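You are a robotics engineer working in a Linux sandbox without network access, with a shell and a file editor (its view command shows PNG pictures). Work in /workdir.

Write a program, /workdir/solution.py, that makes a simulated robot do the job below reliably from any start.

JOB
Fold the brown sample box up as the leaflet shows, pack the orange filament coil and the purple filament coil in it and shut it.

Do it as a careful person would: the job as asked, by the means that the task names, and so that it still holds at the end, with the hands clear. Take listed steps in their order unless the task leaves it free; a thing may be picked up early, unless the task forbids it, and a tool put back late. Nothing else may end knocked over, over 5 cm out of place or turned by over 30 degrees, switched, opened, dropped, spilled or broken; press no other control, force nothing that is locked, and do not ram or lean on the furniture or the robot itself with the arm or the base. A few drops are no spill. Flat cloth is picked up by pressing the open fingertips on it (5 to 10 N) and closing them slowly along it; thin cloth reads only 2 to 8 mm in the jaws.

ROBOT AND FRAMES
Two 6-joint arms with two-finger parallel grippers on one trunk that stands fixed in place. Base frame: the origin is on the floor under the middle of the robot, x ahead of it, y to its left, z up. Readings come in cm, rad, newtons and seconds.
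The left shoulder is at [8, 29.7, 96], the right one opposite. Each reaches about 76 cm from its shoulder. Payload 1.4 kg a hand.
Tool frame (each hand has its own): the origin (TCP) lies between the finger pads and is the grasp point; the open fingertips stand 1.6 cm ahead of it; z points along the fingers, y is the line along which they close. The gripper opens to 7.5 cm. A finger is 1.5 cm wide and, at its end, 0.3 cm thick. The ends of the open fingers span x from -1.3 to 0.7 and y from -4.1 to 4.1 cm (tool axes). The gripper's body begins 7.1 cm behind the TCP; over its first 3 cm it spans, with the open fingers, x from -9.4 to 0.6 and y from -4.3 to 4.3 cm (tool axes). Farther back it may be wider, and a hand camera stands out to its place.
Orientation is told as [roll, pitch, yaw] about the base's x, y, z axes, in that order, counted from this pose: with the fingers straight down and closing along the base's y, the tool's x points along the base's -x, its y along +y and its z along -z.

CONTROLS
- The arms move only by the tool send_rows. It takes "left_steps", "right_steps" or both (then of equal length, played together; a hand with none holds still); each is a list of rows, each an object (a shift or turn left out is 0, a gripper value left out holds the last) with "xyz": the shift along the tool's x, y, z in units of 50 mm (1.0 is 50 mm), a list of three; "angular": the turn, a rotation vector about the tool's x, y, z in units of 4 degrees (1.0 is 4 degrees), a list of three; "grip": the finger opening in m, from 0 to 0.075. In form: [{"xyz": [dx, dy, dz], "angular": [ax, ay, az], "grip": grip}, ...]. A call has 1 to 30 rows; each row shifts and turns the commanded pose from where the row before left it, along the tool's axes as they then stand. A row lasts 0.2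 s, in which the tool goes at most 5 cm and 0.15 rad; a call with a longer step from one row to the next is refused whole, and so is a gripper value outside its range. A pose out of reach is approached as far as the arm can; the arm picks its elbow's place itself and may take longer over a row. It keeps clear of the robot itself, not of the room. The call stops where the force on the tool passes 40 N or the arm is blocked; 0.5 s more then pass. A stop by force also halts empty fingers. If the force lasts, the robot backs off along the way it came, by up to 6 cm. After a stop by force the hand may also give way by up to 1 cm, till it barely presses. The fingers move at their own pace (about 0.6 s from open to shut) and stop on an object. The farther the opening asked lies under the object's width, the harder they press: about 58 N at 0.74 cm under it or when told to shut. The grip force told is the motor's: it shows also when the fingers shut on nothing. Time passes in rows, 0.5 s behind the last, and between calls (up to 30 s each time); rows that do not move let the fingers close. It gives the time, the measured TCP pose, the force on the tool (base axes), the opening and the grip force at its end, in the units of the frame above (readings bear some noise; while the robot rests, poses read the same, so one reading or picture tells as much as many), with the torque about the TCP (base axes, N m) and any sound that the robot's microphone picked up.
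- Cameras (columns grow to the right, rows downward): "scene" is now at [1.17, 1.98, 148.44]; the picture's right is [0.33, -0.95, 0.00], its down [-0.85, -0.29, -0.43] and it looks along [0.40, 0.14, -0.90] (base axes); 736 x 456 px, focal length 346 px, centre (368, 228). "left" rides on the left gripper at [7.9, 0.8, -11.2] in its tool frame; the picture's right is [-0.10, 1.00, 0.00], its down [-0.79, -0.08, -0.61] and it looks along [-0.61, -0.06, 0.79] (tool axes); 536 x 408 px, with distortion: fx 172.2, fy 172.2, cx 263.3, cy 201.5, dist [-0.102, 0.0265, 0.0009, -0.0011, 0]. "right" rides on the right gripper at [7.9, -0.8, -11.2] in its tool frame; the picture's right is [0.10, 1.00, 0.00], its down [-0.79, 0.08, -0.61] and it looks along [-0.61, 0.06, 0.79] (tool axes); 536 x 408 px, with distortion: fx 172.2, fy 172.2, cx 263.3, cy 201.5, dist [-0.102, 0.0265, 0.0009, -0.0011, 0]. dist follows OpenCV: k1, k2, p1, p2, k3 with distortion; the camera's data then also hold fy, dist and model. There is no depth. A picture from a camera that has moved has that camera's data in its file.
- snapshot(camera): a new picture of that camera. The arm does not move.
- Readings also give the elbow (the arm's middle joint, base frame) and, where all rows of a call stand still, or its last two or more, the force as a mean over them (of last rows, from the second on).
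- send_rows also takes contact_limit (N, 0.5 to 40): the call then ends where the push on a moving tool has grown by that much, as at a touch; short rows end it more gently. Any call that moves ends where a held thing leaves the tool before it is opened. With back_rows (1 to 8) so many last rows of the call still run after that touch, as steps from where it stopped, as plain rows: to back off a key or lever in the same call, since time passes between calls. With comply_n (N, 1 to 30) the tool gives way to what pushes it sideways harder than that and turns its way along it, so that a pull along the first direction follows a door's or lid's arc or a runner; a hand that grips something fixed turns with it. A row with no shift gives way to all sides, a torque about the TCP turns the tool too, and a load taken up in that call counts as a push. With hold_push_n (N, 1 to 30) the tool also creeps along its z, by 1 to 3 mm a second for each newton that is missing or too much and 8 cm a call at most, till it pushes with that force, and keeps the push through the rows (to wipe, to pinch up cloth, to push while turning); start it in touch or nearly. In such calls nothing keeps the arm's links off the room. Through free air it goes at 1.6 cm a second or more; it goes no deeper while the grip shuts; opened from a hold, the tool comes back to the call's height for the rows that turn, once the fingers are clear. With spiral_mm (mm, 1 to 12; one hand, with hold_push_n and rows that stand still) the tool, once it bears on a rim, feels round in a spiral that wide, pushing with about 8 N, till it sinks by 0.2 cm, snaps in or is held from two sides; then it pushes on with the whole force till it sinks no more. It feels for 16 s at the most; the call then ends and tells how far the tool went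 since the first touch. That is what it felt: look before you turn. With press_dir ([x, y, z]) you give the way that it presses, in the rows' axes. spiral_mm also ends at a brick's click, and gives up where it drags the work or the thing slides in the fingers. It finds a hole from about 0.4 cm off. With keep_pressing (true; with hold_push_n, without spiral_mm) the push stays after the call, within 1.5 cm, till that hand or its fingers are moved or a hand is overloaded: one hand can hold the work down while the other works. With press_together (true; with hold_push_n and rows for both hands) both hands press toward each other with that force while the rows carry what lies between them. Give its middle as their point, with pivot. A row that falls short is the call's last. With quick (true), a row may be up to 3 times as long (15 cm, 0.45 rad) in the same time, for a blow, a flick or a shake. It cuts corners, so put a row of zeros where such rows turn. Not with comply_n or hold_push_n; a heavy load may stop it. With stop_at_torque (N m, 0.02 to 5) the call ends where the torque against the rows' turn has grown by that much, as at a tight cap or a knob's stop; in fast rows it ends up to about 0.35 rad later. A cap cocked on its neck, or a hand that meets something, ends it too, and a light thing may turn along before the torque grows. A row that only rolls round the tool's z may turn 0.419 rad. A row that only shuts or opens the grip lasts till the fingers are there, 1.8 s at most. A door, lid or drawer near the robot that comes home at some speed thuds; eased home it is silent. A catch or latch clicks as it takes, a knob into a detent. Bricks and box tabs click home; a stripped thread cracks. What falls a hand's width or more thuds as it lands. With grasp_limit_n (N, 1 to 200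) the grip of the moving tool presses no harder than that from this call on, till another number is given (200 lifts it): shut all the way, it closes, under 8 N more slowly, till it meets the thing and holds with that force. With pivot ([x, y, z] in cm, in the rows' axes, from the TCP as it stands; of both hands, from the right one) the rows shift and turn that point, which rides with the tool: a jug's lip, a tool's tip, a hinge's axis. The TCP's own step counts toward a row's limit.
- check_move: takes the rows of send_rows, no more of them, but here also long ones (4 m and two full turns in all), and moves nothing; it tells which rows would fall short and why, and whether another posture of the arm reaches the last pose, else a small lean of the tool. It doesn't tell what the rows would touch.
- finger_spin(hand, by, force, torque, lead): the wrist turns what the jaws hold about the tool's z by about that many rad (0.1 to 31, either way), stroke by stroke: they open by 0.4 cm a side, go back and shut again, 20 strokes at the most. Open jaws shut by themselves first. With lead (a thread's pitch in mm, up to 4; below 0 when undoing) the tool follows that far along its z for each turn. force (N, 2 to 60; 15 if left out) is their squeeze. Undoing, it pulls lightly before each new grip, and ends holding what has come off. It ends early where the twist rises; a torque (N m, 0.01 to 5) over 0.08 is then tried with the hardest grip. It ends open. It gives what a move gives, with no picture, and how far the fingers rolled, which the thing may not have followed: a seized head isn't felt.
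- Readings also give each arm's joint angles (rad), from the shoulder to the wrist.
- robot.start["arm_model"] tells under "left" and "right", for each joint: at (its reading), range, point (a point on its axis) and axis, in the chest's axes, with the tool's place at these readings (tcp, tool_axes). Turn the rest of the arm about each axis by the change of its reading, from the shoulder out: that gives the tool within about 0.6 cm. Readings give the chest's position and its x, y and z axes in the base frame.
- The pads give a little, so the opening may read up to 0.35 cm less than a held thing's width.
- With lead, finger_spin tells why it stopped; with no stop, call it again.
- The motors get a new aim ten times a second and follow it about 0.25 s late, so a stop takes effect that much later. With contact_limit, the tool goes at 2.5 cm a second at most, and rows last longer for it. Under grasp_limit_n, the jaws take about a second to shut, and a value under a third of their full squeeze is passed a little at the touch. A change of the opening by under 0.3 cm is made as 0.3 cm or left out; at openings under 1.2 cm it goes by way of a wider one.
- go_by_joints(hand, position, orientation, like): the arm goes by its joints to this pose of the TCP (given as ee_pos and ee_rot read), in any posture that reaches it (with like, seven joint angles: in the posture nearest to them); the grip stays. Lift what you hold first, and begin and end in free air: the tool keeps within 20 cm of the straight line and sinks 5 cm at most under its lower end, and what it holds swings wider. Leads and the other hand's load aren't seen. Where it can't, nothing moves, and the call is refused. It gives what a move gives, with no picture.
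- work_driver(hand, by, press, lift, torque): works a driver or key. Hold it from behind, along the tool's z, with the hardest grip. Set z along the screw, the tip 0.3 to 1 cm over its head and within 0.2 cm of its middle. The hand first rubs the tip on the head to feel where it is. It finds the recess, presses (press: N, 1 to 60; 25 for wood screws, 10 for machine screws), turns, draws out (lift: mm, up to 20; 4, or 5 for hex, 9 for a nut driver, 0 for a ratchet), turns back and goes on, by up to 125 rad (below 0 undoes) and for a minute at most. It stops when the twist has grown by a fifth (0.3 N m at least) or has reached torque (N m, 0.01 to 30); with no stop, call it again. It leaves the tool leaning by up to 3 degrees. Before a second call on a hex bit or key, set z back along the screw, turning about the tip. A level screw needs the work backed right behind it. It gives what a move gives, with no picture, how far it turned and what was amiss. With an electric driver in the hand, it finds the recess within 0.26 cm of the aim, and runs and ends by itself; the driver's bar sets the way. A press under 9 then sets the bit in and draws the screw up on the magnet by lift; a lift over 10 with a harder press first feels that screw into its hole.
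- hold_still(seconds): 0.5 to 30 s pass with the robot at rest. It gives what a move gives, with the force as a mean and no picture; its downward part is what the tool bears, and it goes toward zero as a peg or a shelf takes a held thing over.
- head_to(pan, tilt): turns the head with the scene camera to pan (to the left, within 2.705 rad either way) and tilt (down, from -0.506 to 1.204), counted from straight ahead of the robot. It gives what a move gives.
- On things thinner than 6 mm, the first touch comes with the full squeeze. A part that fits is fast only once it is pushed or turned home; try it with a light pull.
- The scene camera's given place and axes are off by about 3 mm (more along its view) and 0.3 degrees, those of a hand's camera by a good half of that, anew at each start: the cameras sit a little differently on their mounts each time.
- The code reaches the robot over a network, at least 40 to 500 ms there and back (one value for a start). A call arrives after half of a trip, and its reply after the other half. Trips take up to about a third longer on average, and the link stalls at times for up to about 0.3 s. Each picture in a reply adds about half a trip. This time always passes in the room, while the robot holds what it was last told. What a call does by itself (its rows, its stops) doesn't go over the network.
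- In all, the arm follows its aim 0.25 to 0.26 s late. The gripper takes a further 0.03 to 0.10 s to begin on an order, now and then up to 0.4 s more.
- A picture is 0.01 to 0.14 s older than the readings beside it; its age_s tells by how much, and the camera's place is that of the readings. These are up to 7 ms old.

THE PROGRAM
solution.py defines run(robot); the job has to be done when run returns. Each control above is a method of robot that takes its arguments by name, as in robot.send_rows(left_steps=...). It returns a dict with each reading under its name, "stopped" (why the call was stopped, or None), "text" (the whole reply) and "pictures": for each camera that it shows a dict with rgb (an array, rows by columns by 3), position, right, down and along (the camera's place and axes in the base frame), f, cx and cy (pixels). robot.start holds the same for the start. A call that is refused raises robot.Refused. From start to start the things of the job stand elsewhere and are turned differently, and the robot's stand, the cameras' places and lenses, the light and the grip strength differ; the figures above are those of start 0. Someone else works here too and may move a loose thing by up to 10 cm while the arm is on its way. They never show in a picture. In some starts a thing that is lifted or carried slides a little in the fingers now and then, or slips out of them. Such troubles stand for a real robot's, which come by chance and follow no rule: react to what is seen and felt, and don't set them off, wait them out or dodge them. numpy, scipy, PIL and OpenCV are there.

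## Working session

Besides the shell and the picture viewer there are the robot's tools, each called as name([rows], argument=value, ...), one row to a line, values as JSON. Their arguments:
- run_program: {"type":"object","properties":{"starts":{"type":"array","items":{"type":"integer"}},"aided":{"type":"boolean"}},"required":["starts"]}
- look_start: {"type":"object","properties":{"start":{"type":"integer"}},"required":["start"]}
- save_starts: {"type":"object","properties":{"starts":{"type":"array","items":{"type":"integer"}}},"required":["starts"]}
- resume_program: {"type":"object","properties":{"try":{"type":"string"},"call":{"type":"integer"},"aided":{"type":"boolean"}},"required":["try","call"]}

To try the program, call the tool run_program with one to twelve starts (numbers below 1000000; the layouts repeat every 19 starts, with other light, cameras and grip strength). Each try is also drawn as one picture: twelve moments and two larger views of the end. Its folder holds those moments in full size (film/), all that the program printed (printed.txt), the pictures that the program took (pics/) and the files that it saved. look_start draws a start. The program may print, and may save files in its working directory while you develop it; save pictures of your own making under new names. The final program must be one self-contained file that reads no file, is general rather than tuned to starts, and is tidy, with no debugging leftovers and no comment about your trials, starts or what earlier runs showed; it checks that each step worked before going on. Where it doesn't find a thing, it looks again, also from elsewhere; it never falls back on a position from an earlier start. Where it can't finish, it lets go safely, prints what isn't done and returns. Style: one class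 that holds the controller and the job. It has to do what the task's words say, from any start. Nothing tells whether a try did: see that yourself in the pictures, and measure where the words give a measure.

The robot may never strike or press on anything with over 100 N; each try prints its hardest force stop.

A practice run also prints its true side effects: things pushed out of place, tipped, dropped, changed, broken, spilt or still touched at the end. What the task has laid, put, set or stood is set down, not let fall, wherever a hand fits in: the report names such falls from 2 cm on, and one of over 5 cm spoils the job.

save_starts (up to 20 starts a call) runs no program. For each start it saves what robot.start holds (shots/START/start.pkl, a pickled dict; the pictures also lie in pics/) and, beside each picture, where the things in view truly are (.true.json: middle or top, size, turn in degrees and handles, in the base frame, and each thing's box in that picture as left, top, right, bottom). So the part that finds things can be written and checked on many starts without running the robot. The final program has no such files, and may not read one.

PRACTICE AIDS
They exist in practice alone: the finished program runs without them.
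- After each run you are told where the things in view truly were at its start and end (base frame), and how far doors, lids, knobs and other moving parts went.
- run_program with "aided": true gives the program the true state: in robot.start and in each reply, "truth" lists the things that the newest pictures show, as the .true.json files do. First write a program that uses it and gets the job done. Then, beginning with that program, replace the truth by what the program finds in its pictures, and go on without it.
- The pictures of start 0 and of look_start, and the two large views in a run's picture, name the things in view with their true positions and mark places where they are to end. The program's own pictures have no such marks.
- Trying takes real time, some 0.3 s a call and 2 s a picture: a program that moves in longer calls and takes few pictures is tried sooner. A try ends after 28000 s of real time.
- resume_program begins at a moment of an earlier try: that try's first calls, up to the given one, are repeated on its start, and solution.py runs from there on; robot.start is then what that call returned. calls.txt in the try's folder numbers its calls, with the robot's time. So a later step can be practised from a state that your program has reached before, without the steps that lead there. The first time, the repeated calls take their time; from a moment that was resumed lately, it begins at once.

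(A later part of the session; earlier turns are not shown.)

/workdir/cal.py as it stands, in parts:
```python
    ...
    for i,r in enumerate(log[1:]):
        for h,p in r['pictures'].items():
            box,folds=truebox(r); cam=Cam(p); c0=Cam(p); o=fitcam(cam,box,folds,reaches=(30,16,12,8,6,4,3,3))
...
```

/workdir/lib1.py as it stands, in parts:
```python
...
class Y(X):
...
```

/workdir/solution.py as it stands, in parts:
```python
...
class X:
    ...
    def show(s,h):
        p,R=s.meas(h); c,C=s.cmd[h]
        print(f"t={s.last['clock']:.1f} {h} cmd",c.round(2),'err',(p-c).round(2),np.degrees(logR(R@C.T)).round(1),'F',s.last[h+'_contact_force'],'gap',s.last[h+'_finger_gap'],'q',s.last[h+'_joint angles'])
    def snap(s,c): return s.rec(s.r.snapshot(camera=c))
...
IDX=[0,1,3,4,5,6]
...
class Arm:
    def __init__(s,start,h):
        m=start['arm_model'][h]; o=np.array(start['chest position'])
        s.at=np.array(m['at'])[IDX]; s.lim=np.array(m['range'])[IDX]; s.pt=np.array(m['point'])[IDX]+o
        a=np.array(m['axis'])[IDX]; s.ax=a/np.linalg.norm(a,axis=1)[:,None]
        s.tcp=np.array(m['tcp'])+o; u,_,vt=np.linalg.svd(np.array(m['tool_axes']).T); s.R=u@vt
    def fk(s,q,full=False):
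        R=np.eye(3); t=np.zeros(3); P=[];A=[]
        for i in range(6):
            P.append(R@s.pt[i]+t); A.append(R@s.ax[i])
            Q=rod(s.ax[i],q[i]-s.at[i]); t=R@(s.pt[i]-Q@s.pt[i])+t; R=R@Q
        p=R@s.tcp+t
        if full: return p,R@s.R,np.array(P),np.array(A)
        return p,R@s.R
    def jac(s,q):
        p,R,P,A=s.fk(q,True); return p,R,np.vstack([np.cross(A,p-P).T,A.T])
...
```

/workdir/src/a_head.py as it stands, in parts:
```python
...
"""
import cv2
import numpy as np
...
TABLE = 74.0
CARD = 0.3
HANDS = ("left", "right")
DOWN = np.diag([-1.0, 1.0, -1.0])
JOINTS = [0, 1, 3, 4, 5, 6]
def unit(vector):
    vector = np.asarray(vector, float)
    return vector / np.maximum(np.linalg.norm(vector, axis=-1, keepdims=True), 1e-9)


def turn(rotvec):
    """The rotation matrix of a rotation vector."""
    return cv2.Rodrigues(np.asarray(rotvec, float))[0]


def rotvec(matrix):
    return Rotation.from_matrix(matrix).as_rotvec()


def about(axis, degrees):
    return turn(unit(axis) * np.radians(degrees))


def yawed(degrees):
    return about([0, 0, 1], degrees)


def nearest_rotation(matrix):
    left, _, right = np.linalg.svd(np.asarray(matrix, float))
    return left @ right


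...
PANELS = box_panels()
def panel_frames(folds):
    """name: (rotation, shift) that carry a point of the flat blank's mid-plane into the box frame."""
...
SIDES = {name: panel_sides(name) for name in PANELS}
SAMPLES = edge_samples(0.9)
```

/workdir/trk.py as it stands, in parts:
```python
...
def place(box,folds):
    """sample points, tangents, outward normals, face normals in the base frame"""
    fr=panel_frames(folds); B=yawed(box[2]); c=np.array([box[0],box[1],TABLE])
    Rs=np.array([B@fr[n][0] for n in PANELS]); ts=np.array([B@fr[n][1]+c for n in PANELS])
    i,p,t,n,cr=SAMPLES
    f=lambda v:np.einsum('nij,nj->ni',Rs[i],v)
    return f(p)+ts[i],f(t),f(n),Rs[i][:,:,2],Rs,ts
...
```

```bash
cd /workdir; cat > cal3.py <<'E'
from trk import *; from kin import Arm,IDX; from lib0 import rpy2R
D=pickle.load(open('cal.pkl','rb'))
def grav(A,q):
    p,R,P,X=A.fk(q,True)
    com=[(P[1]+P[2])/2,(P[2]+P[3])/2,(P[3]+P[4])/2,P[5],P[5]+R[:,2]*3.5]; m=[1.4,.9,.45,.4,.7]
    return np.array([sum(np.cross(com[k]-P[j],[0,0,-9.81*m[k]])@X[j] for k in range(max(j-1,0),5))/100 for j in range(6)])
for run in('runs/004_start2','runs/004_start12'):
  st=pickle.load(open(run+'/log.pkl','rb'))[0]
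  for h in('left','right'):
   print(run,h)
   for mode in ('off','off+mount','off+mount+grav','off+base+grav','off+mount+grav+base'):
    A=Arm(st,h); X=[];Y=[]
    for d in D:
        if d['run']!=run or d['h']!=h or d['n']<170 or d['touch']: continue
        q=np.array(d['q'])[IDX]; p,R,J=A.jac(q); Q=d['c'][1]@d['c0'][1].T
        pt=d['c'][0]+Q@(p-d['c0'][0])
        M=[J]
        if 'mount' in mode: M.append(np.vstack([R,np.zeros((3,3))]))
        if 'grav' in mode: M.append((J*grav(A,q))[:,1:5])
        if 'base' in mode: M.append(np.vstack([np.eye(3),np.zeros((3,3))]))
        w=np.array([1,1,1,20,20,20])
        X.append(np.hstack(M)*w[:,None]); Y.append(np.r_[pt-p,rotvec(Q)]*w)
    X=np.vstack(X);Y=np.concatenate(Y); k=np.linalg.solve(X.T@X+1e-2*np.eye(X.shape[1]),X.T@Y); r=(Y-X@k).reshape(-1,6)
    k[:6]=np.degrees(k[:6])
    if 'grav' in mode: k[9:13]=np.degrees(k[9:13]) if 'mount' in mode else k[9:13]
    print('  ',mode.ljust(20),r.std(0),k)
E
python3 cal3.py
```

```text
runs/004_start2 left
   off                  [0.13 0.17 0.08 0.06 0.07 0.05] [ 0.11 -0.7   0.8  -0.52  0.47 -2.05]
   off+mount            [0.06 0.14 0.08 0.07 0.07 0.06] [ 0.24 -0.3   0.72 -0.81  0.47 -1.91  0.05  0.1  -0.3 ]
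   off+mount+grav       [0.08 0.13 0.07 0.06 0.06 0.05] [ 0.22 -0.3  -0.33 -0.77  0.48 -1.93  0.07  0.08 -0.25  0.    0.19  0.46 -0.14]
   off+base+grav        [0.1  0.14 0.07 0.07 0.06 0.05] [-0.09 -0.87 -0.42 -0.97  0.44 -2.24  0.    0.01  0.01  0.01  0.02 -0.19  0.18]
   off+mount+grav+base  [0.08 0.13 0.06 0.05 0.06 0.05] [-0.02 -1.26 -0.07 -0.61  0.46 -2.16  0.09  0.07 -0.27  0.05  0.21  0.5  -0.08  0.09 -0.24 -0.23]
runs/004_start2 right
   off                  [0.29 0.26 0.15 0.16 0.16 0.1 ] [-1.49  3.67 -5.22  6.42  0.31 -3.22]
   off+mount            [0.27 0.25 0.17 0.17 0.16 0.1 ] [-1.55  3.86 -5.03  6.13  0.31 -3.32 -0.12  0.09 -0.22]
   off+mount+grav       [0.22 0.17 0.11 0.23 0.08 0.1 ] [-1.5   4.98 -4.71  6.02  0.45 -3.29 -0.02  0.04 -0.16 -0.08 -0.21  1.62 -1.81]
   off+base+grav        [0.19 0.14 0.09 0.16 0.06 0.09] [-0.52  0.8  -2.41  5.62  0.53 -2.38  0.   -0.    0.02 -0.01  1.26 -0.08 -0.44]
   off+mount+grav+base  [0.19 0.14 0.09 0.15 0.05 0.09] [-0.37  0.82 -2.69  5.35  0.51 -2.23  0.03 -0.07  0.18  0.05  0.1   1.19 -0.14  1.33 -0.14 -0.2 ]
runs/004_start12 left
   off                  [0.16 0.18 0.12 0.17 0.11 0.11] [ 1.87 -0.92  0.62 -0.74  4.08  2.51]
   off+mount            [0.11 0.11 0.08 0.17 0.11 0.11] [ 1.9  -0.51  1.29 -1.78  4.08  2.55 -0.07  0.01 -0.55]
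   off+mount+grav       [0.1  0.11 0.07 0.12 0.09 0.12] [ 1.86 -1.28  2.04 -1.01  4.03  2.48 -0.06  0.01 -0.22  0.05 -0.27  1.    1.68]
   off+base+grav        [0.09 0.12 0.05 0.1  0.08 0.12] [ 1.14 -0.93  0.61 -0.7   4.11  1.78  0.   -0.    0.02  0.03 -0.23 -0.46  0.21]
   off+mount+grav+base  [0.09 0.11 0.04 0.1  0.08 0.11] [ 1.2  -1.13  0.42 -0.75  4.11  1.85 -0.05  0.07 -0.18  0.07 -0.02  1.22  1.3  -0.23 -0.48  0.04]
runs/004_start12 right
   off                  [0.15 0.24 0.12 0.15 0.12 0.11] [-0.46  1.2  -1.54  2.26  2.17  0.21]
   off+mount            [0.14 0.17 0.12 0.15 0.12 0.11] [-0.63  1.8  -1.61  1.8   2.14  0.01 -0.09  0.21 -0.44]
   off+mount+grav       [0.08 0.11 0.1  0.16 0.07 0.11] [-0.63  1.27  1.93  1.57  2.13  0.02 -0.01  0.19 -0.14  0.03 -0.78  1.81  0.39]
   off+base+grav        [0.07 0.12 0.1  0.12 0.09 0.11] [ 0.47 -1.99  3.47  1.6   2.38  1.07  0.   -0.01  0.03  0.02  1.   -0.   -0.53]
   off+mount+grav+base  [0.06 0.09 0.1  0.12 0.08 0.11] [ 0.19 -1.54  3.99  1.41  2.3   0.78  0.03  0.2  -0.03  0.13 -0.79  1.6   1.23  0.93  0.05 -0.33]
```

```bash
cd /workdir; cat >> src/a_head.py <<'E'
NAMES = list(PANELS)
CARRIED = np.eye(len(NAMES), dtype=bool)  # [panel, crease]: folding that crease moves that panel
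for _index, _name in enumerate(NAMES[1:], 1):
    CARRIED[_index] |= CARRIED[NAMES.index(PANELS[_name][0])]

# The estimate: the box's x, y and yaw, the folds (degrees), and for each arm its errors
# (six joint zeros in rad, the base's shift, the camera's shift on its mount).
BOX = slice(0, 3)
FOLDS = slice(3, 3 + len(NAMES))
ERRORS = {"left": slice(FOLDS.stop, FOLDS.stop + 12), "right": slice(FOLDS.stop + 12, FOLDS.stop + 24)}
SIZE = FOLDS.stop + 24
JOINT_FRICTION = np.array([0.004, 0.023, 0.018, 0.031, 0.025, 0.030])  # rad that a joint trails its command


def camera_of(picture):
    axes = nearest_rotation(np.array([picture["right"], picture["down"], picture["along"]]).T)
    return SimpleNamespace(position=np.array(picture["position"], float), axes=axes, f=picture["f"],
                           centre=np.array([picture["cx"], picture["cy"]]), rgb=picture["rgb"],
                           dist=np.array(picture.get("dist", np.zeros(5)), float))


def project(camera, points):
    local = (points - camera.position) @ camera.axes
    depth = np.maximum(local[..., 2], 1e-3)
    x, y = local[..., 0] / depth, local[..., 1] / depth
    r2 = np.minimum(x * x + y * y, 20)
    k1, k2, p1, p2, k3 = camera.dist
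    gain = 1 + r2 * (k1 + r2 * (k2 + r2 * k3))
    return camera.centre + camera.f * np.stack([x * gain + 2 * p1 * x * y + p2 * (r2 + 2 * x * x),
                                                y * gain + 2 * p2 * x * y + p1 * (r2 + 2 * y * y)], -1)


def colour_features(rgb):
    """Brightness, redness and greenness on a log scale, so that the light's strength drops out."""
    log = np.log(cv2.GaussianBlur(rgb.astype(np.float32), (0, 0), 0.6) + 12)
    red, green, blue = cv2.split(log)
    return cv2.merge([(red + green + blue) / 3, 2 * (red - blue), 3 * green - 1.5 * (red + blue)])


def placed_panels(state):
    """Rotation and shift of every panel in the base frame."""
    frames = panel_frames(dict(zip(NAMES, state[FOLDS])))
    yaw = yawed(state[2])
    return (np.array([yaw @ frames[name][0] for name in NAMES]),
            np.array([yaw @ frames[name][1] + [state[0], state[1], TABLE] for name in NAMES]))


def edge_profiles(camera, features, state, reach, panels=None):
    """For each edge sample in view: how much the picture looks like that edge, reach pixels to either side."""
    rotations, shifts = placed_panels(state)
    chosen = slice(None) if panels is None else panels[SAMPLES[0]]
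    panel, point, along, outward, crease = (column[chosen] for column in SAMPLES)
    point, along, outward = (np.einsum("nij,nj->ni", rotations[panel], v) for v in (point, along, outward))
    point += shifts[panel]
    view = unit(camera.position - point)
    distance = np.linalg.norm(camera.position - point, axis=1)
    seen = view @ camera.axes[:, 2] < -0.3
    for index, name in enumerate(NAMES):
        start, eye = (point - shifts[index]) @ rotations[index], (camera.position - shifts[index]) @ rotations[index]
        part = start[:, 2] / (start[:, 2] - eye[2] + 1e-9)
        hit = start[:, :2] + part[:, None] * (eye[:2] - start[:, :2])
        corners, _, normals = SIDES[name]
        inside = ((hit[:, None] - corners) * normals).sum(2).max(1) < 0.3
        seen &= ~(inside & (np.abs(start[:, 2]) > 0.2) & (part > 0) & (part < 1) & (panel != index))
    face = rotations[panel][:, :, 2]
    rim = point + face * np.sign((face * view).sum(1))[:, None] * CARD / 2
    point = np.where((((outward * view).sum(1) > 0) & ~crease)[:, None], point, rim)
    pixel = project(camera, point)
    seen &= (pixel > 5).all(1) & (pixel < np.array(features.shape[1::-1]) - 5).all(1)
    if seen.sum() < 3:
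        return None
    panel, point, along, outward, crease, rim, pixel, distance = (
        v[seen] for v in (panel, point, along, outward, crease, rim, pixel, distance))
    tangent = unit(project(camera, point + 0.1 * along) - pixel)
    normal = tangent[:, ::-1] * [1, -1]
    normal *= np.sign(((project(camera, point + 0.1 * outward) - pixel) * normal).sum(1) + 1e-9)[:, None]
    thickness = np.abs(((project(camera, rim) - pixel) * normal).sum(1))
    scale = np.clip(0.13 * camera.f / distance, 0.75, 2.0)
    offsets = np.arange(-reach, reach + 0.01, 0.5)
    smear = (np.linspace(-2.4, 2.4, 5) * scale[:, None])[:, None, :, None] * tangent[:, None, None]

    def colours(aside):
        grid = pixel[:, None, None] + (offsets + aside[:, None])[:, :, None, None] * normal[:, None, None] + smear
        taken = cv2.remap(features, grid.reshape(len(pixel), -1, 2).astype(np.float32), None, cv2.INTER_LINEAR,
                          borderMode=cv2.BORDER_REPLICATE)
        return taken.reshape(len(pixel), len(offsets), 5, 3).mean(2)

    inner, middle, outer = (colours(k * (thickness + 1.5 * scale)) for k in (-1, 0, 1))
    before, after = colours(-3 * scale)[..., 0], colours(3 * scale)[..., 0]
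    cut = np.linalg.norm(inner - outer, axis=2) + 2 * np.maximum(np.minimum(inner, outer) - middle, 0)[..., 0]
    groove = 2.5 * np.maximum((before + after) / 2 - middle[..., 0] - np.abs(before - after) / 4, 0)
    flat = crease & (np.abs(state[FOLDS])[panel] < 20)
    response = np.sqrt(np.where(flat[:, None], groove, cut)) * ((inner[..., 1] > 0.25) & (outer[..., 1] > 0.15))
    slope = np.stack([((project(camera, point + 0.01 * e) - pixel) * normal).sum(1) / 0.01 for e in np.eye(3)], 1)
    hinges = [(shifts[i] + rotations[i] @ [*PANELS[name][1], 0], rotations[i] @ [*PANELS[name][2], 0])
              for i, name in enumerate(NAMES)]
    by_state = np.zeros((len(pixel), FOLDS.stop))
    by_state[:, :2] = slope[:, :2]
    by_state[:, 2] = np.radians(np.cross(point - [state[0], state[1], 0], slope)[:, 2])
    for index, (origin, axis) in enumerate(hinges[1:], 1):
        by_state[:, FOLDS.start + index] = np.radians(np.cross(point - origin, slope) @ axis) * CARRIED[panel, index]
    by_camera = -np.hstack([slope, np.cross(point - camera.position, slope)])
    return SimpleNamespace(panel=panel, pixel=pixel, normal=normal, offsets=offsets, response=response,
                           by_state=by_state, by_camera=by_camera)


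def arm_of(start, hand):
    model, chest = start["arm_model"][hand], np.array(start["chest position"])
    return SimpleNamespace(at=np.array(model["at"])[JOINTS], limits=np.array(model["range"])[JOINTS],
                           points=np.array(model["point"])[JOINTS] + chest, axes=unit(np.array(model["axis"])[JOINTS]),
                           tcp=np.array(model["tcp"]) + chest, tool=nearest_rotation(np.array(model["tool_axes"]).T))


def forward(arm, joints):
    """The TCP, the tool's axes, and a point on and the direction of each joint's axis."""
    rotation, shift, points, axes = np.eye(3), np.zeros(3), [], []
    for point, axis, angle in zip(arm.points, arm.axes, joints - arm.at):
        points.append(rotation @ point + shift)
        axes.append(rotation @ axis)
        rotation = rotation @ turn(axis * angle)
        shift = points[-1] - rotation @ point
    return rotation @ arm.tcp + shift, rotation @ arm.tool, np.array(points), np.array(axes)


def jacobian(point, points, axes):
    arms = point - points
    return np.vstack([(axes[:, [1, 2, 0]] * arms[:, [2, 0, 1]] - axes[:, [2, 0, 1]] * arms[:, [1, 2, 0]]).T, axes.T])


def inverse(arm, position, rotation, joints, low, high):
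    """Joint angles between low and high for a pose, and by how much (cm) they miss it."""
    weights = np.array([1, 1, 1, 12, 12, 12])
    for _ in range(40):
        tcp, tool, points, axes = forward(arm, joints)
        error = np.r_[position - tcp, cv2.Rodrigues(rotation @ tool.T)[0][:, 0]] * weights
        if error @ error < 1e-4:
            break
        slope = jacobian(tcp, points, axes) * weights[:, None]
        step = np.linalg.solve(slope.T @ slope + 0.5 * np.eye(6), slope.T @ error)
        stuck = ((joints <= low) & (step < 0)) | ((joints >= high) & (step > 0))
        if stuck.any():
            slope[:, stuck] = 0
            step = np.linalg.solve(slope.T @ slope + 0.5 * np.eye(6), slope.T @ error)
        if np.abs(step).max() < 2e-4:
            break
        joints = np.clip(joints + step * min(1, 0.4 / np.abs(step).max()), low, high)
    return joints, np.linalg.norm(error)


def sag(arm, joints):
    """How far the hand's weight bends the wrist joints beyond their readings."""
    _, tool, points, axes = forward(arm, joints)
    moment = np.cross(points[5] - points, [0, 0, -1.0]) + np.cross(2.2 * tool[:, 2], [0, 0, -1.0])
    return (moment * axes).sum(1) * [0, 0, 0, 0.0025, 0.0025, 0]


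def lean(yaw, towards=0.0, tilt=0.0):
    """The upright tool turned by yaw (0: its camera on the -u side), its fingers then tilted towards a bearing."""
    return yawed(towards) @ about([0, -1, 0], tilt) @ yawed(yaw - towards) @ DOWN


class Stuck(Exception):
    """The job cannot go on."""
E
sed -i 's/^import cv2$/from types import SimpleNamespace\n\nimport cv2/' src/a_head.py
cat > src/b_ctrl.py <<'E'


class BoxPacker:
    def __init__(self, robot):
        self.robot = robot
        self.now = robot.start
        self.arms = {hand: arm_of(robot.start, hand) for hand in HANDS}
        self.state = np.zeros(SIZE)
        spread = np.zeros(SIZE)
        for hand in HANDS:
            spread[ERRORS[hand]] = [0.025, 0.025, 0.025, 0.05, 0.05, 0.05, 0.5, 0.5, 0.3, 0.12, 0.12, 0.12]
        self.cov = np.diag(spread ** 2)
        self.sent = {hand: self.read_pose(hand) for hand in HANDS}
        self.aim = {hand: self.joints(hand) for hand in HANDS}
        self.lead = {hand: np.zeros(6) for hand in HANDS}
        self.grip = {hand: 7.5 for hand in HANDS}

    # ---- arms ----

    def joints(self, hand):
        return np.array(self.now[hand + "_joint angles"])[JOINTS]

    def read_pose(self, hand):
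        return (np.array(self.now[hand + "_ee_pos"], float),
                Rotation.from_euler("xyz", self.now[hand + "_ee_rot"]).as_matrix() @ DOWN)

    def true_chain(self, hand, joints, state=None):
        """forward() for these readings, with the arm's estimated errors."""
        errors = (self.state if state is None else state)[ERRORS[hand]]
        tcp, tool, points, axes = forward(self.arms[hand], joints + errors[:6] + sag(self.arms[hand], joints))
        return tcp + errors[6:9], tool, points + errors[6:9], axes

    def pose(self, hand):
        return self.true_chain(hand, self.joints(hand))[:2]

    def aimed(self, hand):
        return self.true_chain(hand, self.aim[hand])[:2]

    def solve(self, hand, position, rotation, joints=None):
        """The readings at which the tool truly has this pose, and by how much it is missed."""
        arm, errors = self.arms[hand], self.state[ERRORS[hand]]
        joints = self.aim[hand] if joints is None else joints
        offset = errors[:6] + sag(arm, joints)
        low, high = arm.limits[:, 0] + 0.05, arm.limits[:, 1] - 0.05
        low[2] = 0.42
        joints, miss = inverse(arm, position - errors[6:9], rotation, joints + offset, low + offset, high + offset)
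        return joints - offset, miss

    def plan(self, hand, waypoints, step):
        """Joint angles and opening for each row along straight lines through the waypoints."""
        (position, rotation), joints, grip = self.aimed(hand), self.aim[hand], self.grip[hand]
        rows = []
        for goal, goal_rotation, goal_grip in waypoints:
            twist = rotvec(goal_rotation @ rotation.T)
            goal_grip = grip if goal_grip is None else goal_grip
            count = int(max(1, np.ceil(max(np.linalg.norm(goal - position) / step,
                                           np.linalg.norm(twist) / min(0.11, 0.07 * step),
                                           abs(goal_grip - grip) / 2.0))))
            for part in np.arange(1, count + 1) / count:
                joints, miss = self.solve(hand, position + part * (goal - position), turn(part * twist) @ rotation, joints)
                rows.append((joints, grip + part * (goal_grip - grip), miss))
            position, rotation, grip = goal, goal_rotation, goal_grip
        return rows

    def play(self, plans):
        """Send the planned rows, each joint led by its friction so that it arrives where it is aimed."""
        steps = {hand: [] for hand in plans}
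        for index in range(max(map(len, plans.values()))):
            goals = {}
            for hand, rows in plans.items():
                joints, self.grip[hand], _ = rows[min(index, len(rows) - 1)]
                self.lead[hand] = np.clip(self.lead[hand] + (joints - self.aim[hand]) / 0.008, -1, 1)
                self.aim[hand] = joints
                position, rotation = forward(self.arms[hand], joints + self.lead[hand] * JOINT_FRICTION)[:2]
                goals[hand] = (position - self.sent[hand][0], rotvec(self.sent[hand][1].T @ rotation))
            count = int(max(max(np.linalg.norm(shift) / 4.9, np.linalg.norm(twist) / 0.147)
                            for shift, twist in goals.values())) + 1
            for hand, (shift, twist) in goals.items():
                for _ in range(count):
                    position, rotation = self.sent[hand]
                    steps[hand].append({"xyz": (shift @ rotation / count / 5).tolist(),
                                        "angular": (np.degrees(twist) / count / 4).tolist(),
                                        "grip": float(np.clip(self.grip[hand] / 100, 0, 0.075))})
                    self.sent[hand] = (position + shift / count, rotation @ turn(twist / count))
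        for first in range(0, len(steps[next(iter(steps))]), 30):
            self.now = self.robot.send_rows(**{hand + "_steps": rows[first:first + 30] for hand, rows in steps.items()})
            if self.now["stopped"]:
                for hand in plans:
                    self.sent[hand], self.aim[hand], self.lead[hand] = self.read_pose(hand), self.joints(hand), np.zeros(6)
                return False
        return True

    def move(self, step=2.5, **waypoints):
        return self.play({hand: self.plan(hand, points, step) for hand, points in waypoints.items()})

    def swing(self, **goals):
        """Go through free air by the joints."""
        plans, ends = {}, {}
        for hand, (position, rotation, grip) in goals.items():
            ends[hand] = self.solve(hand, position, rotation)
        count = int(max(np.abs(joints - self.aim[hand]).max() for hand, (joints, _) in ends.items()) / 0.08) + 2
        for hand, (joints, miss) in ends.items():
            grip = self.grip[hand] if goals[hand][2] is None else goals[hand][2]
            plans[hand] = [(self.aim[hand] + part * (joints - self.aim[hand]), grip, miss)
                           for part in np.arange(1, count + 1) / count]
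        return self.play(plans)

    # ---- the box frame ----

    def point(self, u, v, w):
        return yawed(self.state[2]) @ [u, v, w] + [self.state[0], self.state[1], TABLE]

    def local(self, point):
        return (point - self.point(0, 0, 0)) @ yawed(self.state[2])

    def at(self, tip, rotation, grip=None, aside=0.0):
        """The waypoint that puts the fingertips (or a point aside of them along the tool's y) at a place on the box."""
        rotation = yawed(self.state[2]) @ rotation
        return self.point(*tip) - rotation @ [0, aside, TIP], rotation, grip

    def tip(self, hand, aside=0.0):
        position, rotation = self.pose(hand)
        return self.local(position + rotation @ [0, aside, TIP])

    def fold(self, name):
        return self.state[FOLDS.start + NAMES.index(name)]

    def expect(self, name, angle, spread):
        index = FOLDS.start + NAMES.index(name)
        self.cov[index, :] = self.cov[:, index] = 0
        self.state[index], self.cov[index, index] = angle, spread ** 2

    def loosen(self, shift, yaw):
        self.cov[BOX, BOX] += np.diag([shift, shift, yaw]) ** 2

    # ---- seeing ----

    def picture(self, name):
        return camera_of(self.robot.snapshot(camera=name)["pictures"][name])

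    def corrected(self, name, camera, state):
        """The camera where it truly is by this state, and how its shift and turn depend on the state.

        Six more entries behind the state hold what the arm's errors do not explain in this one picture."""
        slope = np.hstack([np.zeros((6, SIZE)), np.eye(6)])
        position, axes = camera.position, camera.axes
        if name in HANDS:
            read_tcp, read_tool = forward(self.arms[name], self.joints(name))[:2]
            tcp, tool, points, joint_axes = self.true_chain(name, self.joints(name), state)
            position = tcp + tool @ ((position - read_tcp) @ read_tool + state[ERRORS[name]][9:])
            axes = tool @ read_tool.T @ axes
            slope[:, ERRORS[name]] = np.hstack([jacobian(position, points, joint_axes),
                                                np.vstack([np.hstack([np.eye(3), tool]), np.zeros((3, 6))])])
        moved = {"position": position + state[SIZE:SIZE + 3], "axes": turn(state[SIZE + 3:]) @ axes}
        return SimpleNamespace(**{**vars(camera), **moved}), slope

    def track(self, name, camera):
        """Fit the box's edges to a picture and update the estimate; gives the share of edges that were found."""
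        features = colour_features(camera.rgb)
        prior = np.r_[self.state, np.zeros(6)]
        cov = np.diag(np.r_[np.zeros(SIZE), np.repeat([0.12, 0.006] if name in HANDS else [0.02, 0.0003], 3) ** 2] + 1e-8)
        cov[:SIZE, :SIZE] += self.cov
        information = np.linalg.inv(cov)
        state = prior.copy()
        spreads = np.sqrt(np.diag(cov)[FOLDS])

        def look(reach, panels=None):
            view, slope = self.corrected(name, camera, state)
            edges = edge_profiles(view, features, state, reach, panels)
            if edges is not None:
                edges.slope = edges.by_camera @ slope
                edges.slope[:, :FOLDS.stop] += edges.by_state
            return edges

        sure = ~(CARRIED & (spreads > 4)).any(1)
        edges = look(1, sure)
        if edges is not None:
            rigid = cov.copy()
            rigid[FOLDS, :] = rigid[:, FOLDS] = 0
            doubt = np.sqrt(np.percentile(np.einsum("ni,ij,nj->n", edges.slope, rigid, edges.slope), 75))
            if doubt > 2:
                state += self.best_guess(look(min(int(3 * doubt) + 3, 45), sure), rigid)
        for index in np.flatnonzero(spreads > 4):
            sure = ~(CARRIED & (spreads > 4) & (np.arange(len(NAMES)) > index)).any(1)
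            angles = state[FOLDS.start + index] + np.arange(-3 * spreads[index], 3.01 * spreads[index], 2.5)
            scores = []
            for angle in angles[angles > -4]:
                state[FOLDS.start + index] = angle
                edges = look(2, CARRIED[:, index] & sure)
                found = 0 if edges is None else (np.minimum(edges.response.max(1), 0.7) - 0.3)[edges.response.any(1)].sum()
                scores.append(found - 0.15 * ((angle - prior[FOLDS.start + index]) / spreads[index]) ** 2)
            state[FOLDS.start + index] = angles[angles > -4][np.argmax(scores)]
        for reach in (8, 5, 4, 3, 3):
            edges = look(reach)
            if edges is None:
                return 0.0
            response = np.maximum(edges.response - 0.12 - (reach > 5) * np.median(edges.response, 1, keepdims=True), 0)
            step = np.zeros(len(state))
            for width in reach / np.array([2, 2, 3]):
                expected = edges.slope @ step
                peak = (response * np.exp(-(edges.offsets - expected[:, None]) ** 2 / (2 * max(width, 1.5) ** 2))).argmax(1)
                near = response ** 4 * (np.abs(edges.offsets - edges.offsets[peak][:, None]) < 1.6)
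                offset = near @ edges.offsets / (near.sum(1) + 1e-12)
                weight = np.minimum(response[np.arange(len(peak)), peak] / 0.2, 1)
                weight = weight / (1 + ((offset - expected) / max(width / 2, 0.7)) ** 2)
                total = edges.slope.T @ (edges.slope * weight[:, None]) / 4 + information
                step = np.linalg.solve(total, edges.slope.T @ (weight * offset) / 4 - information @ (state - prior))
            state += step
        counted = edges.response.any(1)
        self.found = dict(zip(NAMES, np.bincount(edges.panel, weight > 0.4, len(NAMES))))
        self.fit = (self.corrected(name, camera, state)[0], state, edges, offset, weight)
        share = (weight > 0.4).sum() / (counted.sum() + 20)
        if share > 0.4:
            self.state, self.cov = state[:SIZE], np.linalg.inv(total)[:SIZE, :SIZE]
        return share

    @staticmethod
    def best_guess(edges, cov):
        """The step within a wide uncertainty that lays most edges on something like them."""
        random = np.random.default_rng(0)
        values, vectors = np.linalg.eigh(cov)
        root = vectors * np.sqrt(np.maximum(values, 0))
        _, strengths, directions = np.linalg.svd(edges.slope @ root, full_matrices=False)
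        basis = root @ directions[:6].T
        slope = edges.slope @ basis
        strengths = np.maximum(strengths[:basis.shape[1]] / np.sqrt(len(slope)), 1e-3)
        response = np.maximum(np.minimum(edges.response, 0.7) - np.median(edges.response, 1, keepdims=True), 0)
        guesses = random.normal(size=(6000, basis.shape[1])) * 1.3
        for blur, keep in ((4, 150), (3, 60), (2, 20), (1, 5), (0.7, 1)):
            smooth = cv2.GaussianBlur(response, (0, 0), sigmaX=2 * blur, sigmaY=1e-3) * np.sqrt(blur + 1)
            index = np.rint((guesses @ slope.T - edges.offsets[0]) * 2).astype(int).clip(0, len(edges.offsets) - 1)
            score = smooth[np.arange(len(slope)), index].sum(1) - 0.3 * (guesses ** 2).sum(1)
            best = guesses[np.argsort(-score)[:keep]]
            guesses = np.repeat(best, 3000 // keep, 0)
            guesses = np.vstack([best, guesses + random.normal(size=guesses.shape) * np.minimum(0.5 * blur / strengths, 0.5)])
        return basis @ best[0]

    def see(self, name):
        return self.track(name, self.picture(name))
E
sed -i 's/^CARD = 0.3$/CARD = 0.3\nTIP = 1.6  # the fingertips stand this far ahead of the TCP/' src/a_head.py
cat > src/dev.py <<'E'


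# ================= development harness =================
import pickle, time, sys, os, traceback
np.set_printoptions(precision=2, suppress=True, linewidth=220)
TN={'front wall':'front','wall top':'top','inner wall':'inner','back wall':'back','lid':'lid','lid flap':'flap','left side':('side',-1),'right side':('side',1),'left lid wing':('wing',-1),'right lid wing':('wing',1),'left back ear':('ear',-1,1),'right back ear':('ear',1,1),'left front ear':('ear',-1,-1),'right front ear':('ear',1,-1)}
def short(n):
    if isinstance(n,str): return n
    return {'side':'S','wing':'W','ear':'E'}[n[0]]+'nf'[n[1]>0]+('FB'[n[2]>0] if len(n)>2 else '')
def true_box(truth):
    now={t['name']:t for t in truth}
    if 'brown sample box' not in now: return None
    b=now['brown sample box']; c=np.array(b['centre']); num=0
    for nm,p in(('lid',None),('front wall',(0,-8.15)),('back wall',(0,8.15)),('left side',(-7.65,0)),('right side',(7.65,0))):
        t=now.get('brown sample box '+nm)
        if t and p: d=np.array(t['pivot'])-c; num+=complex(d[0],d[1])*complex(p[0],-p[1])
    yaw=np.degrees(np.angle(num)) if abs(num)>100 else b['yaw']
    return np.array([c[0],c[1],yaw]),b['tilt'],c[2]
class Spy:
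    def __init__(s,robot,dev): s._r=robot; s._d=dev; s.start=robot.start; s.Refused=robot.Refused
    def __getattr__(s,name):
        def call(**kw):
            d=s._d
            if name=='snapshot': d.mark()
            r=getattr(s._r,name)(**kw); d.got(name,kw,r); return r
        return call
class Dev(BoxPacker):
    verbose=True; use_truth=False
    def __init__(s,robot):
        s.log=[]; s.T={}; s.tb=None; s.n=0; s.out=open('trace.txt','w',buffering=1); s.fits=[]; s.seen_now=set()
        BoxPacker.__init__(s,Spy(robot,s)); s.got('start',{},robot.start); s.n=0
    def mark(s): pass
    def got(s,name,kw,r):
        if name not in('snapshot','check_move','start'): s.n+=1
        elif name=='snapshot': s.n+=1
        s.log.append(dict(call=name,n=s.n,kw=kw,reply=r,state=s.state.copy(),cov=s.cov.copy(),aim=dict(s.aim),sent=dict(s.sent),lead=dict(s.lead),grip=dict(s.grip),extra={k:pickle.loads(pickle.dumps(getattr(s,k))) for k in getattr(s,'KEEP',()) if hasattr(s,k)}))
        if 'truth' in r:
            s.seen_now=set()
            for t in r['truth']:
                k=TN.get(t['name'][17:],t['name']); s.T[k]=t; s.seen_now.add(k)
            s.tb=true_box(r['truth']) or s.tb
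        for l in r.get('text','').split('\n'):
            if l and not l.startswith(('left','right','clock','chest','head','taken')): s.p('   TEXT',l[:300])
        if r.get('stopped'): s.p('   STOPPED',r['stopped'])
    def p(s,*a): print(*a,file=s.out)
    def truth_text(s):
        if s.tb is None: return ''
        return ' '.join(f"{short(k)}={s.T[k]['now']:.0f}{'' if k in s.seen_now else '?'}" for k in NAMES if k in s.T and abs(s.T[k]['now'])>.6)+f" | box{s.tb[0].round(1)}"+(f" tilt{s.tb[1]}" if s.tb[1] else '')
    def play(s,plans,**kw):
        miss=max(r[2] for rows in plans.values() for r in rows)
        ok=BoxPacker.play(s,plans,**kw)
        t=f"#{s.n} t={s.now['clock']:.0f} "
        for h in plans:
            p,R=s.aimed(h); F=np.array(s.now[h+'_contact_force'])@yawed(s.state[2])
            t+=f"{h[0].upper()}{s.local(p+R[:,2]*TIP).round(1)} d{(s.tip(h)-s.local(p+R[:,2]*TIP)).round(1)} F{F.round().astype(int)} g{s.now[h+'_finger_gap']:.2f} "
        s.p(t+(f'MISS {miss:.1f} ' if miss>.3 else '')+s.truth_text()); return ok
    def track(s,name,cam,*a,**k):
        t0=time.process_time(); before=s.state.copy(); s.fit=None; sh=BoxPacker.track(s,name,cam,*a,**k)
        s.p(f"#{s.n} see {name} share {sh:.2f} ({time.process_time()-t0:.1f}s) est",' '.join(f"{short(k)}={a:.0f}" for k,a in zip(NAMES,s.state[FOLDS]) if abs(a)>1.5),s.state[:3].round(1),'TRUE',s.truth_text())
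        if s.fit is not None: cv2.imwrite(f'fit_{s.n:03d}_{name}.jpg',draw_fit(s.fit),[1,92])
        return sh
    def take_truth(s,folds=True):
        s.state[BOX]=s.tb[0]; s.cov[BOX,:]=0; s.cov[:,BOX]=0; s.cov[BOX,BOX]=np.diag([.05,.05,.3])**2
        for k in NAMES:
            if folds and k in s.seen_now: s.expect(k,s.T[k]['now'],.5)
    def restore(s,run,n):
        log=pickle.load(open(f'/workdir/runs/{run}/log.pkl','rb')); i=max(i for i,e in enumerate(log) if e['n']==n); e=log[min(i+1,len(log)-1)]
        s.arms=log[0]['arms']; s.state,s.cov=e['state'],e['cov']; e=log[i]; s.aim,s.sent,s.lead,s.grip=e['aim'],e['sent'],e['lead'],e['grip']
        for k,v in e['extra'].items(): setattr(s,k,v)
        for e in log[:i+1]:
            if 'clock' in e['reply']: s.now=e['reply']
            for t in e['reply'].get('truth',[]): s.T[TN.get(t['name'][17:],t['name'])]=t
        s.n=n; s.log=[dict(e,reply={**e['reply'],'pictures':{}}) for e in log[:i+1]]
    def save(s):
        s.log[0]['arms']=s.arms; pickle.dump(s.log,open('log.pkl','wb'))
def draw_fit(fit,sc=1.5):
    cam,state,e,off,w=fit
    im=cv2.resize(cam.rgb[...,::-1],None,fx=sc,fy=sc,interpolation=cv2.INTER_CUBIC)
    for p,n,o,k in zip(e.pixel,e.normal,off,w):
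        cv2.circle(im,tuple(((p+.5)*sc).astype(int).tolist()),1,(0,255,0) if k>.4 else (0,0,255),-1)
    return im
def run(robot):
    d=Dev(robot)
    try: experiment(d)
    except Exception: d.p(traceback.format_exc()); print('EXCEPTION')
    finally: d.save()
E
cat > build.sh <<'E'
#!/bin/sh
cd /workdir; cat src/a_head.py src/b_ctrl.py src/c_job.py src/dev.py exp.py > solution.py; python3 -m py_compile solution.py
E
chmod +x build.sh; touch src/c_job.py
cat > exp.py <<'E'
def calib(d):
    d.take_truth()
    for k in range(2):
        d.swing(left=d.at((0,12+3*k,10-4*k),lean(-30-40*k,-50,10+20*k),0),right=d.at((0,-10,10-4*k),lean(30+40*k,50,10+20*k),0))
        d.see('left'); d.see('right')
def experiment(d):
    calib(d)
    RR=lean(70,80,35)
    d.swing(right=d.at((3,-3,3),RR)); d.move(step=1,right=[d.at((3,-3,-1.5),RR)]); d.see('scene')
    def trial(name,R,grip,aside,lead,push):
        d.p('TRIAL',name); d.take_truth()
        A=lambda u,w:d.at((13.45+lead+u,4,w),R,grip,aside)
        d.swing(left=A(1.5,4)); d.move(step=1,left=[A(1.5,1.2)]); d.see('left')
        d.move(step=.6,left=[A(1.5,-.4)]); d.move(step=.5,left=[A(0,-.3)]); d.move(step=.5,left=[A(-push,-.2)]); d.see('left')
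        for w in(.3,.8,1.4,2): d.move(step=.3,left=[A(-push,w)])
        d.see('left')
        d.move(left=[A(2,2),A(2,6)])
    trial('A closed +x face',lean(0,-90,35),0,0,.65,1.5)
    trial('A closed +x face harder',lean(0,-90,35),0,0,.65,3)
    trial('B inner face roll 15',about([0,1,0],15)@lean(-90,-90,30),7.5,3.75,0,1.5)
    trial('C closed outer face roll 25',about([0,1,0],25)@lean(-90,-90,30),0,0,.3,1.5)
E
./build.sh
```

```text
(no output)
```

run_program(starts=[3], aided=true)

```text
start 3: the program ran to its end; ended at 80 s after 61 calls; force stops 0; side effects: sample box is still touched; picture: runs/005_start3/film.png
truly, at the start (base frame, cm): brown sample box middle [31.2, 1.0, 74.1], turned 3.0 degrees; orange filament coil middle [29.8, -21.8, 75.0], turned -67.0 degrees; brown sample box inside top [31.2, 1.2, 74.3], turned 3.0 degrees; purple filament coil middle [60.8, -15.3, 74.8], turned 58.0 degrees; brown sample box left side middle [20.6, 0.4, 74.1], turned to -0.0 degrees (shut 90.0, open 0.0); brown sample box inner wall middle [32.2, -16.5, 74.1], turned to 0.0 degrees (shut 90.0, open 0.0); brown sample box back wall middle [30.5, 12.1, 74.1], turned to 0.0 degrees (shut 90.0, open 0.0); brown sample box left back ear middle [20.0, 11.1, 74.1], turned to 0.0 degrees (shut 90.0, open 0.0); brown sample box wall top middle [32.0, -13.3, 74.1], turned to -0.0 degrees (shut 90.0, open 0.0); brown sample box front wall middle [31.8, -10.0, 74.1], turned to -0.0 degrees (shut 90.0, open 0.0); brown sample box right side middle [41.7, 1.7, 74.1], turned to -0.0 degrees (shut 90.0, open 0.0); brown sample box left front ear middle [21.3, -10.3, 74.1], turned to -0.0 degrees (shut 90.0, open 0.0); brown sample box right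 back ear middle [41.1, 12.4, 74.1], turned to 0.0 degrees (shut 90.0, open 0.0); brown sample box right front ear middle [42.3, -9.1, 74.2], turned to -0.0 degrees (shut 90.0, open 0.0); brown sample box lid middle [29.9, 22.6, 74.1], turned to 0.0 degrees (shut 90.0, open 0.0); brown sample box left lid wing middle [20.4, 22.4, 74.1], turned to 0.0 degrees (shut 90.0, open 0.0)
truly, at the end (base frame, cm): brown sample box middle [31.2, 2.1, 74.1], turned 7.0 degrees; orange filament coil middle [30.9, -20.9, 75.0], turned -66.0 degrees; brown sample box inside top [31.2, 2.3, 74.3], turned 7.0 degrees; purple filament coil middle [60.8, -15.3, 74.8], turned 58.0 degrees; brown sample box front wall middle [32.5, -8.9, 74.2], turned to 0.0 degrees (shut 90.0, open 0.0); brown sample box right side middle [41.7, 3.3, 74.2], turned to 0.2 degrees (shut 90.0, open 0.0); brown sample box right back ear middle [40.4, 14.0, 74.2], turned to 0.0 degrees (shut 90.0, open 0.0); brown sample box right front ear middle [42.9, -7.3, 74.2], turned to 0.0 degrees (shut 90.0, open 0.0); brown sample box wall top middle [32.8, -12.1, 74.2], turned to -0.0 degrees (shut 90.0, open 0.0); brown sample box inner wall middle [33.2, -15.3, 74.2], turned to -0.0 degrees (shut 90.0, open 0.0); brown sample box left side middle [20.7, 0.9, 74.2], turned to 0.0 degrees (shut 90.0, open 0.0); brown sample box left front ear middle [21.9, -9.8, 74.2], turned to 0.0 degrees (shut 90.0, open 0.0); brown sample box back wall middle [29.9, 13.1, 74.1], turned to 0.0 degrees (shut 90.0, open 0.0); brown sample box right lid wing middle [38.0, 25.0, 74.2], turned to 0.0 degrees (shut 90.0, open 0.0); brown sample box left back ear middle [19.5, 11.6, 74.2], turned to 0.0 degrees (shut 90.0, open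 0.0); brown sample box lid middle [28.7, 23.6, 74.2], turned to -0.0 degrees (shut 90.0, open 0.0)
truly, parts that move: brown sample box left side turns from 90 (shut) to 0 (open) degrees: -0 at the start, -0 to -0 on the way, 0 at the end; brown sample box inner wall turns from 90 (shut) to 0 (open) degrees: 0 at the start, 0 to 0 on the way, -0 at the end; brown sample box back wall turns from 90 (shut) to 0 (open) degrees: 0 at the start, 0 to 0 on the way, 0 at the end; brown sample box left back ear turns from 90 (shut) to 0 (open) degrees: 0 at the start, 0 to 0.1 on the way, 0 at the end; brown sample box wall top turns from 90 (shut) to 0 (open) degrees: -0 at the start, -0 to -0 on the way, -0 at the end; brown sample box front wall turns from 90 (shut) to 0 (open) degrees: -0 at the start, -0 to -0 on the way, 0 at the end; brown sample box right side turns from 90 (shut) to 0 (open) degrees: -0 at the start, -0 to 6.2 on the way, 0.2 at the end; brown sample box left front ear turns from 90 (shut) to 0 (open) degrees: -0 at the start, -0 to -0 on the way, 0 at the end
```

```bash
cd /workdir; cut -c1-150 runs/005_start3/trace.txt
```

```text
#1 t=3 L[-0.1 12.1 10. ] d[-0.3 -0.1 -0.1] F[ 4 -4  0] g0.00 R[ -0.1 -10.1  10. ] d[-0.2 -0.  -0.2] F[1 0 2] g0.00  | box[31.2  1.   3.1]
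#2 see left share 0.72 (0.2s) est  [31.2  1.   3.3] TRUE  | box[31.2  1.   3.3]
#3 see right share 0.79 (0.2s) est  [31.2  1.   3.3] TRUE  | box[31.2  1.   3.3]
#4 t=7 L[-0.2 15.2  5.9] d[-0.4 -0.1 -0. ] F[ 3 -4 -1] g0.00 R[ -0.2 -10.2   5.9] d[-0.2 -0.1 -0.1] F[ 4  2 -2] g0.00  | box[31.2  1.   3.1]
#5 see left share 0.71 (0.1s) est  [31.2  1.   3.3] TRUE  | box[31.2  1.   3.1]
#6 see right share 0.62 (0.1s) est  [31.2  1.   3.3] TRUE  | box[31.2  1.   3.1]
#7 t=10 R[ 3.1 -3.   3. ] d[-0.5 -0.1 -0.2] F[-5 -2  1] g0.00  | box[31.2  1.   3.3]
#8 t=12 R[ 3.  -3.  -1.5] d[0.  0.9 2. ] F[-3 -8 22] g0.00  | box[31.5  1.5  3.5]
#9 see scene share 0.18 (0.1s) est  [31.2  1.   3.3] TRUE  | box[31.6  1.7  3.3]
TRIAL A closed +x face
#10 t=16 L[15.8  4.   3.9] d[-0.3  0.1 -0. ] F[-7  1  1] g0.00  | box[31.6  1.7  3.6]
#11 t=18 L[15.6  4.   1.2] d[ 0.3 -0.3  0.2] F[ 1 -1  2] g0.00  | box[31.6  1.7  3.6]
#12 see left share 0.69 (0.1s) est  [31.6  1.7  3.4] TRUE  | box[31.6  1.7  3.6]
#13 t=20 L[15.6  4.  -0.4] d[-0.  -0.3  0.6] F[0 0 5] g0.00  | box[31.6  1.7  3.4]
#14 t=21 L[14.1  4.  -0.3] d[ 1.1 -0.6  0.6] F[8 0 0] g0.00  | box[31.6  1.7  3.4]
#15 t=23 L[12.6  4.  -0.2] d[ 1.4 -0.3  0.6] F[ 7  0 -2] g0.00  | box[31.6  1.7  3.4]
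#16 see left share 0.66 (0.1s) est  [31.6  1.7  3.4] TRUE  | box[31.6  1.7  3.4]
#17 t=24 L[12.6  4.   0.3] d[ 1.2 -0.1  0.1] F[ 7 -1 -3] g0.00  | box[31.6  1.7  3.4]
#18 t=26 L[12.6  4.   0.8] d[ 1.1  0.  -0.2] F[ 7 -1 -5] g0.00 Sf=2 | box[31.5  1.8  3.8]
#19 t=27 L[12.6  4.   1.4] d[ 1.   0.2 -0.5] F[ 5 -1 -5] g0.00 Sf=5 | box[31.5  1.9  4.2]
#20 t=28 L[12.6  4.   2. ] d[-0.5  0.5 -0.7] F[ 4 -2 -4] g0.00 Sf=1 | box[31.5  1.9  4.3]
#21 see left share 0.60 (0.1s) est  [31.6  1.7  3.5] TRUE Sf=1 | box[31.5  1.9  4.3]
#22 t=30 L[16.1  4.   6. ] d[-0.3  0.1 -0.5] F[-1  0 -2] g0.00 Sf=1 | box[31.5  1.9  4.3]
TRIAL A closed +x face harder
#23 t=32 L[15.6  4.   4. ] d[-0.1 -0.2 -0.2] F[ 4 -2 -1] g0.00 Sf=1 | box[31.5  1.9  4.3]
#24 t=33 L[15.6  4.   1.2] d[-0.2 -0.2 -0.1] F[0 0 2] g0.00 Sf=1 | box[31.5  1.9  4.4]
#25 see left share 0.68 (0.1s) est  [31.5  1.9  4.4] TRUE Sf=1 | box[31.5  1.9  4.4]
#26 t=35 L[15.6  4.  -0.4] d[-0.1 -0.2  0.5] F[-1  1  5] g0.00 Sf=1 | box[31.5  1.9  4.4]
#27 t=36 L[14.1  4.  -0.3] d[ 1.2 -0.4  0.6] F[ 8  0 -1] g0.00 Sf=1 | box[31.5  1.9  4.4]
#28 t=38 L[11.1  4.  -0.2] d[ 2.8 -0.2  0.5] F[ 9 -1 -2] g0.00  | box[31.5  1.9  4.4]
#29 see left share 0.62 (0.1s) est  [31.5  1.9  4.3] TRUE  | box[31.5  1.9  4.4]
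#30 t=40 L[11.1  4.   0.3] d[2.6 0.1 0.1] F[ 7  0 -4] g0.00 Sf=1 | box[31.4  1.9  4.9]
#31 t=41 L[11.1  4.   0.8] d[ 2.4  0.3 -0.1] F[ 7 -1 -4] g0.00 Sf=4 | box[31.3  2.   5.3]
#32 t=42 L[11.1  4.   1.4] d[ 2.3  0.5 -0.5] F[ 6 -1 -4] g0.00 Sf=6 | box[31.2  2.   6. ]
#33 t=44 L[11.1  4.   2. ] d[ 0.2  0.4 -0.6] F[ 4 -2 -3] g0.00  | box[31.2  2.1  6.5]
#34 see left share 0.58 (0.1s) est  [31.5  1.9  4.5] TRUE  | box[31.2  2.1  6.5]
#35 t=46 L[16.1  4.   6. ] d[-0.3  0.3 -0.6] F[-1 -1 -2] g0.00  | box[31.2  2.1  6.5]
TRIAL B inner face roll 15
#36 t=50 L[11.4  3.9  5. ] d[-0.6  0.3 -0.4] F[ 6 -3 -2] g7.45  | box[31.2  2.1  6.4]
#37 t=52 L[11.3  4.   2.2] d[ 0.  -0.1 -0.1] F[1 1 2] g7.45  | box[31.2  2.1  6.4]
#38 see left share 0.69 (0.1s) est  [31.2  2.1  6.2] TRUE  | box[31.2  2.1  6.4]
#39 t=53 L[11.3  4.   0.6] d[ 0.3 -0.1  0.8] F[-1  2  7] g7.45  | box[31.2  2.1  6.4]
#40 t=55 L[9.8 4.  0.7] d[ 1.7 -0.2  0.8] F[8 0 1] g7.45  | box[31.2  2.1  6.4]
#41 t=56 L[8.3 4.  0.8] d[ 2.1 -0.3  0.6] F[ 7 -1  1] g7.45  | box[31.2  2.1  6.4]
#42 see left share 0.67 (0.1s) est  [31.2  2.1  6.2] TRUE  | box[31.2  2.1  6.4]
#43 t=58 L[8.3 4.  1.3] d[ 1.4 -0.2  0.2] F[ 6 -1 -2] g7.45  | box[31.2  2.1  6.4]
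#44 t=59 L[8.3 4.  1.8] d[ 1.4 -0.2 -0.3] F[ 5 -1 -4] g7.48  | box[31.2  2.1  6.5]
#45 t=61 L[8.3 4.  2.4] d[ 1.4 -0.2 -0.4] F[ 3  0 -6] g7.48 Sf=5 | box[31.2  2.1  6.5]
#46 t=62 L[8.3 4.  3. ] d[-0.4  0.3 -0.4] F[ 0  1 -4] g7.45  | box[31.2  2.1  6.5]
#47 see left share 0.68 (0.1s) est  [31.2  2.1  6.2] TRUE  | box[31.2  2.1  6.5]
#48 t=64 L[11.8  4.   7. ] d[-0.2  0.1 -0.2] F[ 0 -1 -2] g7.45  | box[31.2  2.1  6.5]
TRIAL C closed outer face roll 25
#49 t=66 L[15.4  4.   4. ] d[-0.3 -0.   0.1] F[-10   2   1] g0.00  | box[31.2  2.1  6.5]
#50 t=68 L[15.2  4.   1.2] d[ 0.  -0.4 -0. ] F[0 0 1] g0.00  | box[31.2  2.1  6.5]
#51 see left share 0.61 (0.1s) est  [31.2  2.1  6.5] TRUE  | box[31.2  2.1  6.5]
#52 t=70 L[15.2  4.  -0.4] d[ 0.1 -0.4  0.8] F[-1  0  4] g0.00  | box[31.2  2.1  6.5]
#53 t=71 L[13.7  4.  -0.3] d[ 1.3 -0.6  0.9] F[ 6 -1 -1] g0.00  | box[31.2  2.1  6.5]
#54 t=73 L[12.2  4.  -0.2] d[ 2.2 -0.6  0.8] F[10  0  0] g0.00  | box[31.2  2.1  6.5]
#55 see left share 0.64 (0.1s) est  [31.2  2.1  6.4] TRUE  | box[31.2  2.1  6.4]
#56 t=74 L[12.2  4.   0.3] d[ 1.5 -0.6  0.4] F[10 -3 -2] g0.00  | box[31.2  2.1  6.7]
#57 t=75 L[12.2  4.   0.8] d[ 1.4 -0.6 -0.1] F[ 8 -2 -3] g0.00  | box[31.2  2.1  6.7]
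#58 t=77 L[12.2  4.   1.4] d[ 0.4 -0.2 -0.1] F[ 5 -1 -2] g0.00  | box[31.2  2.1  6.7]
#59 t=78 L[12.2  4.   2. ] d[-1.   0.3 -0.4] F[ 0  0 -3] g0.00  | box[31.2  2.1  6.7]
#60 see left share 0.62 (0.1s) est  [31.2  2.1  6.4] TRUE  | box[31.2  2.1  6.7]
#61 t=80 L[15.7  4.   6. ] d[-0.3 -0.2 -0.4] F[ 0 -1 -3] g0.00  | box[31.2  2.1  6.5]
```

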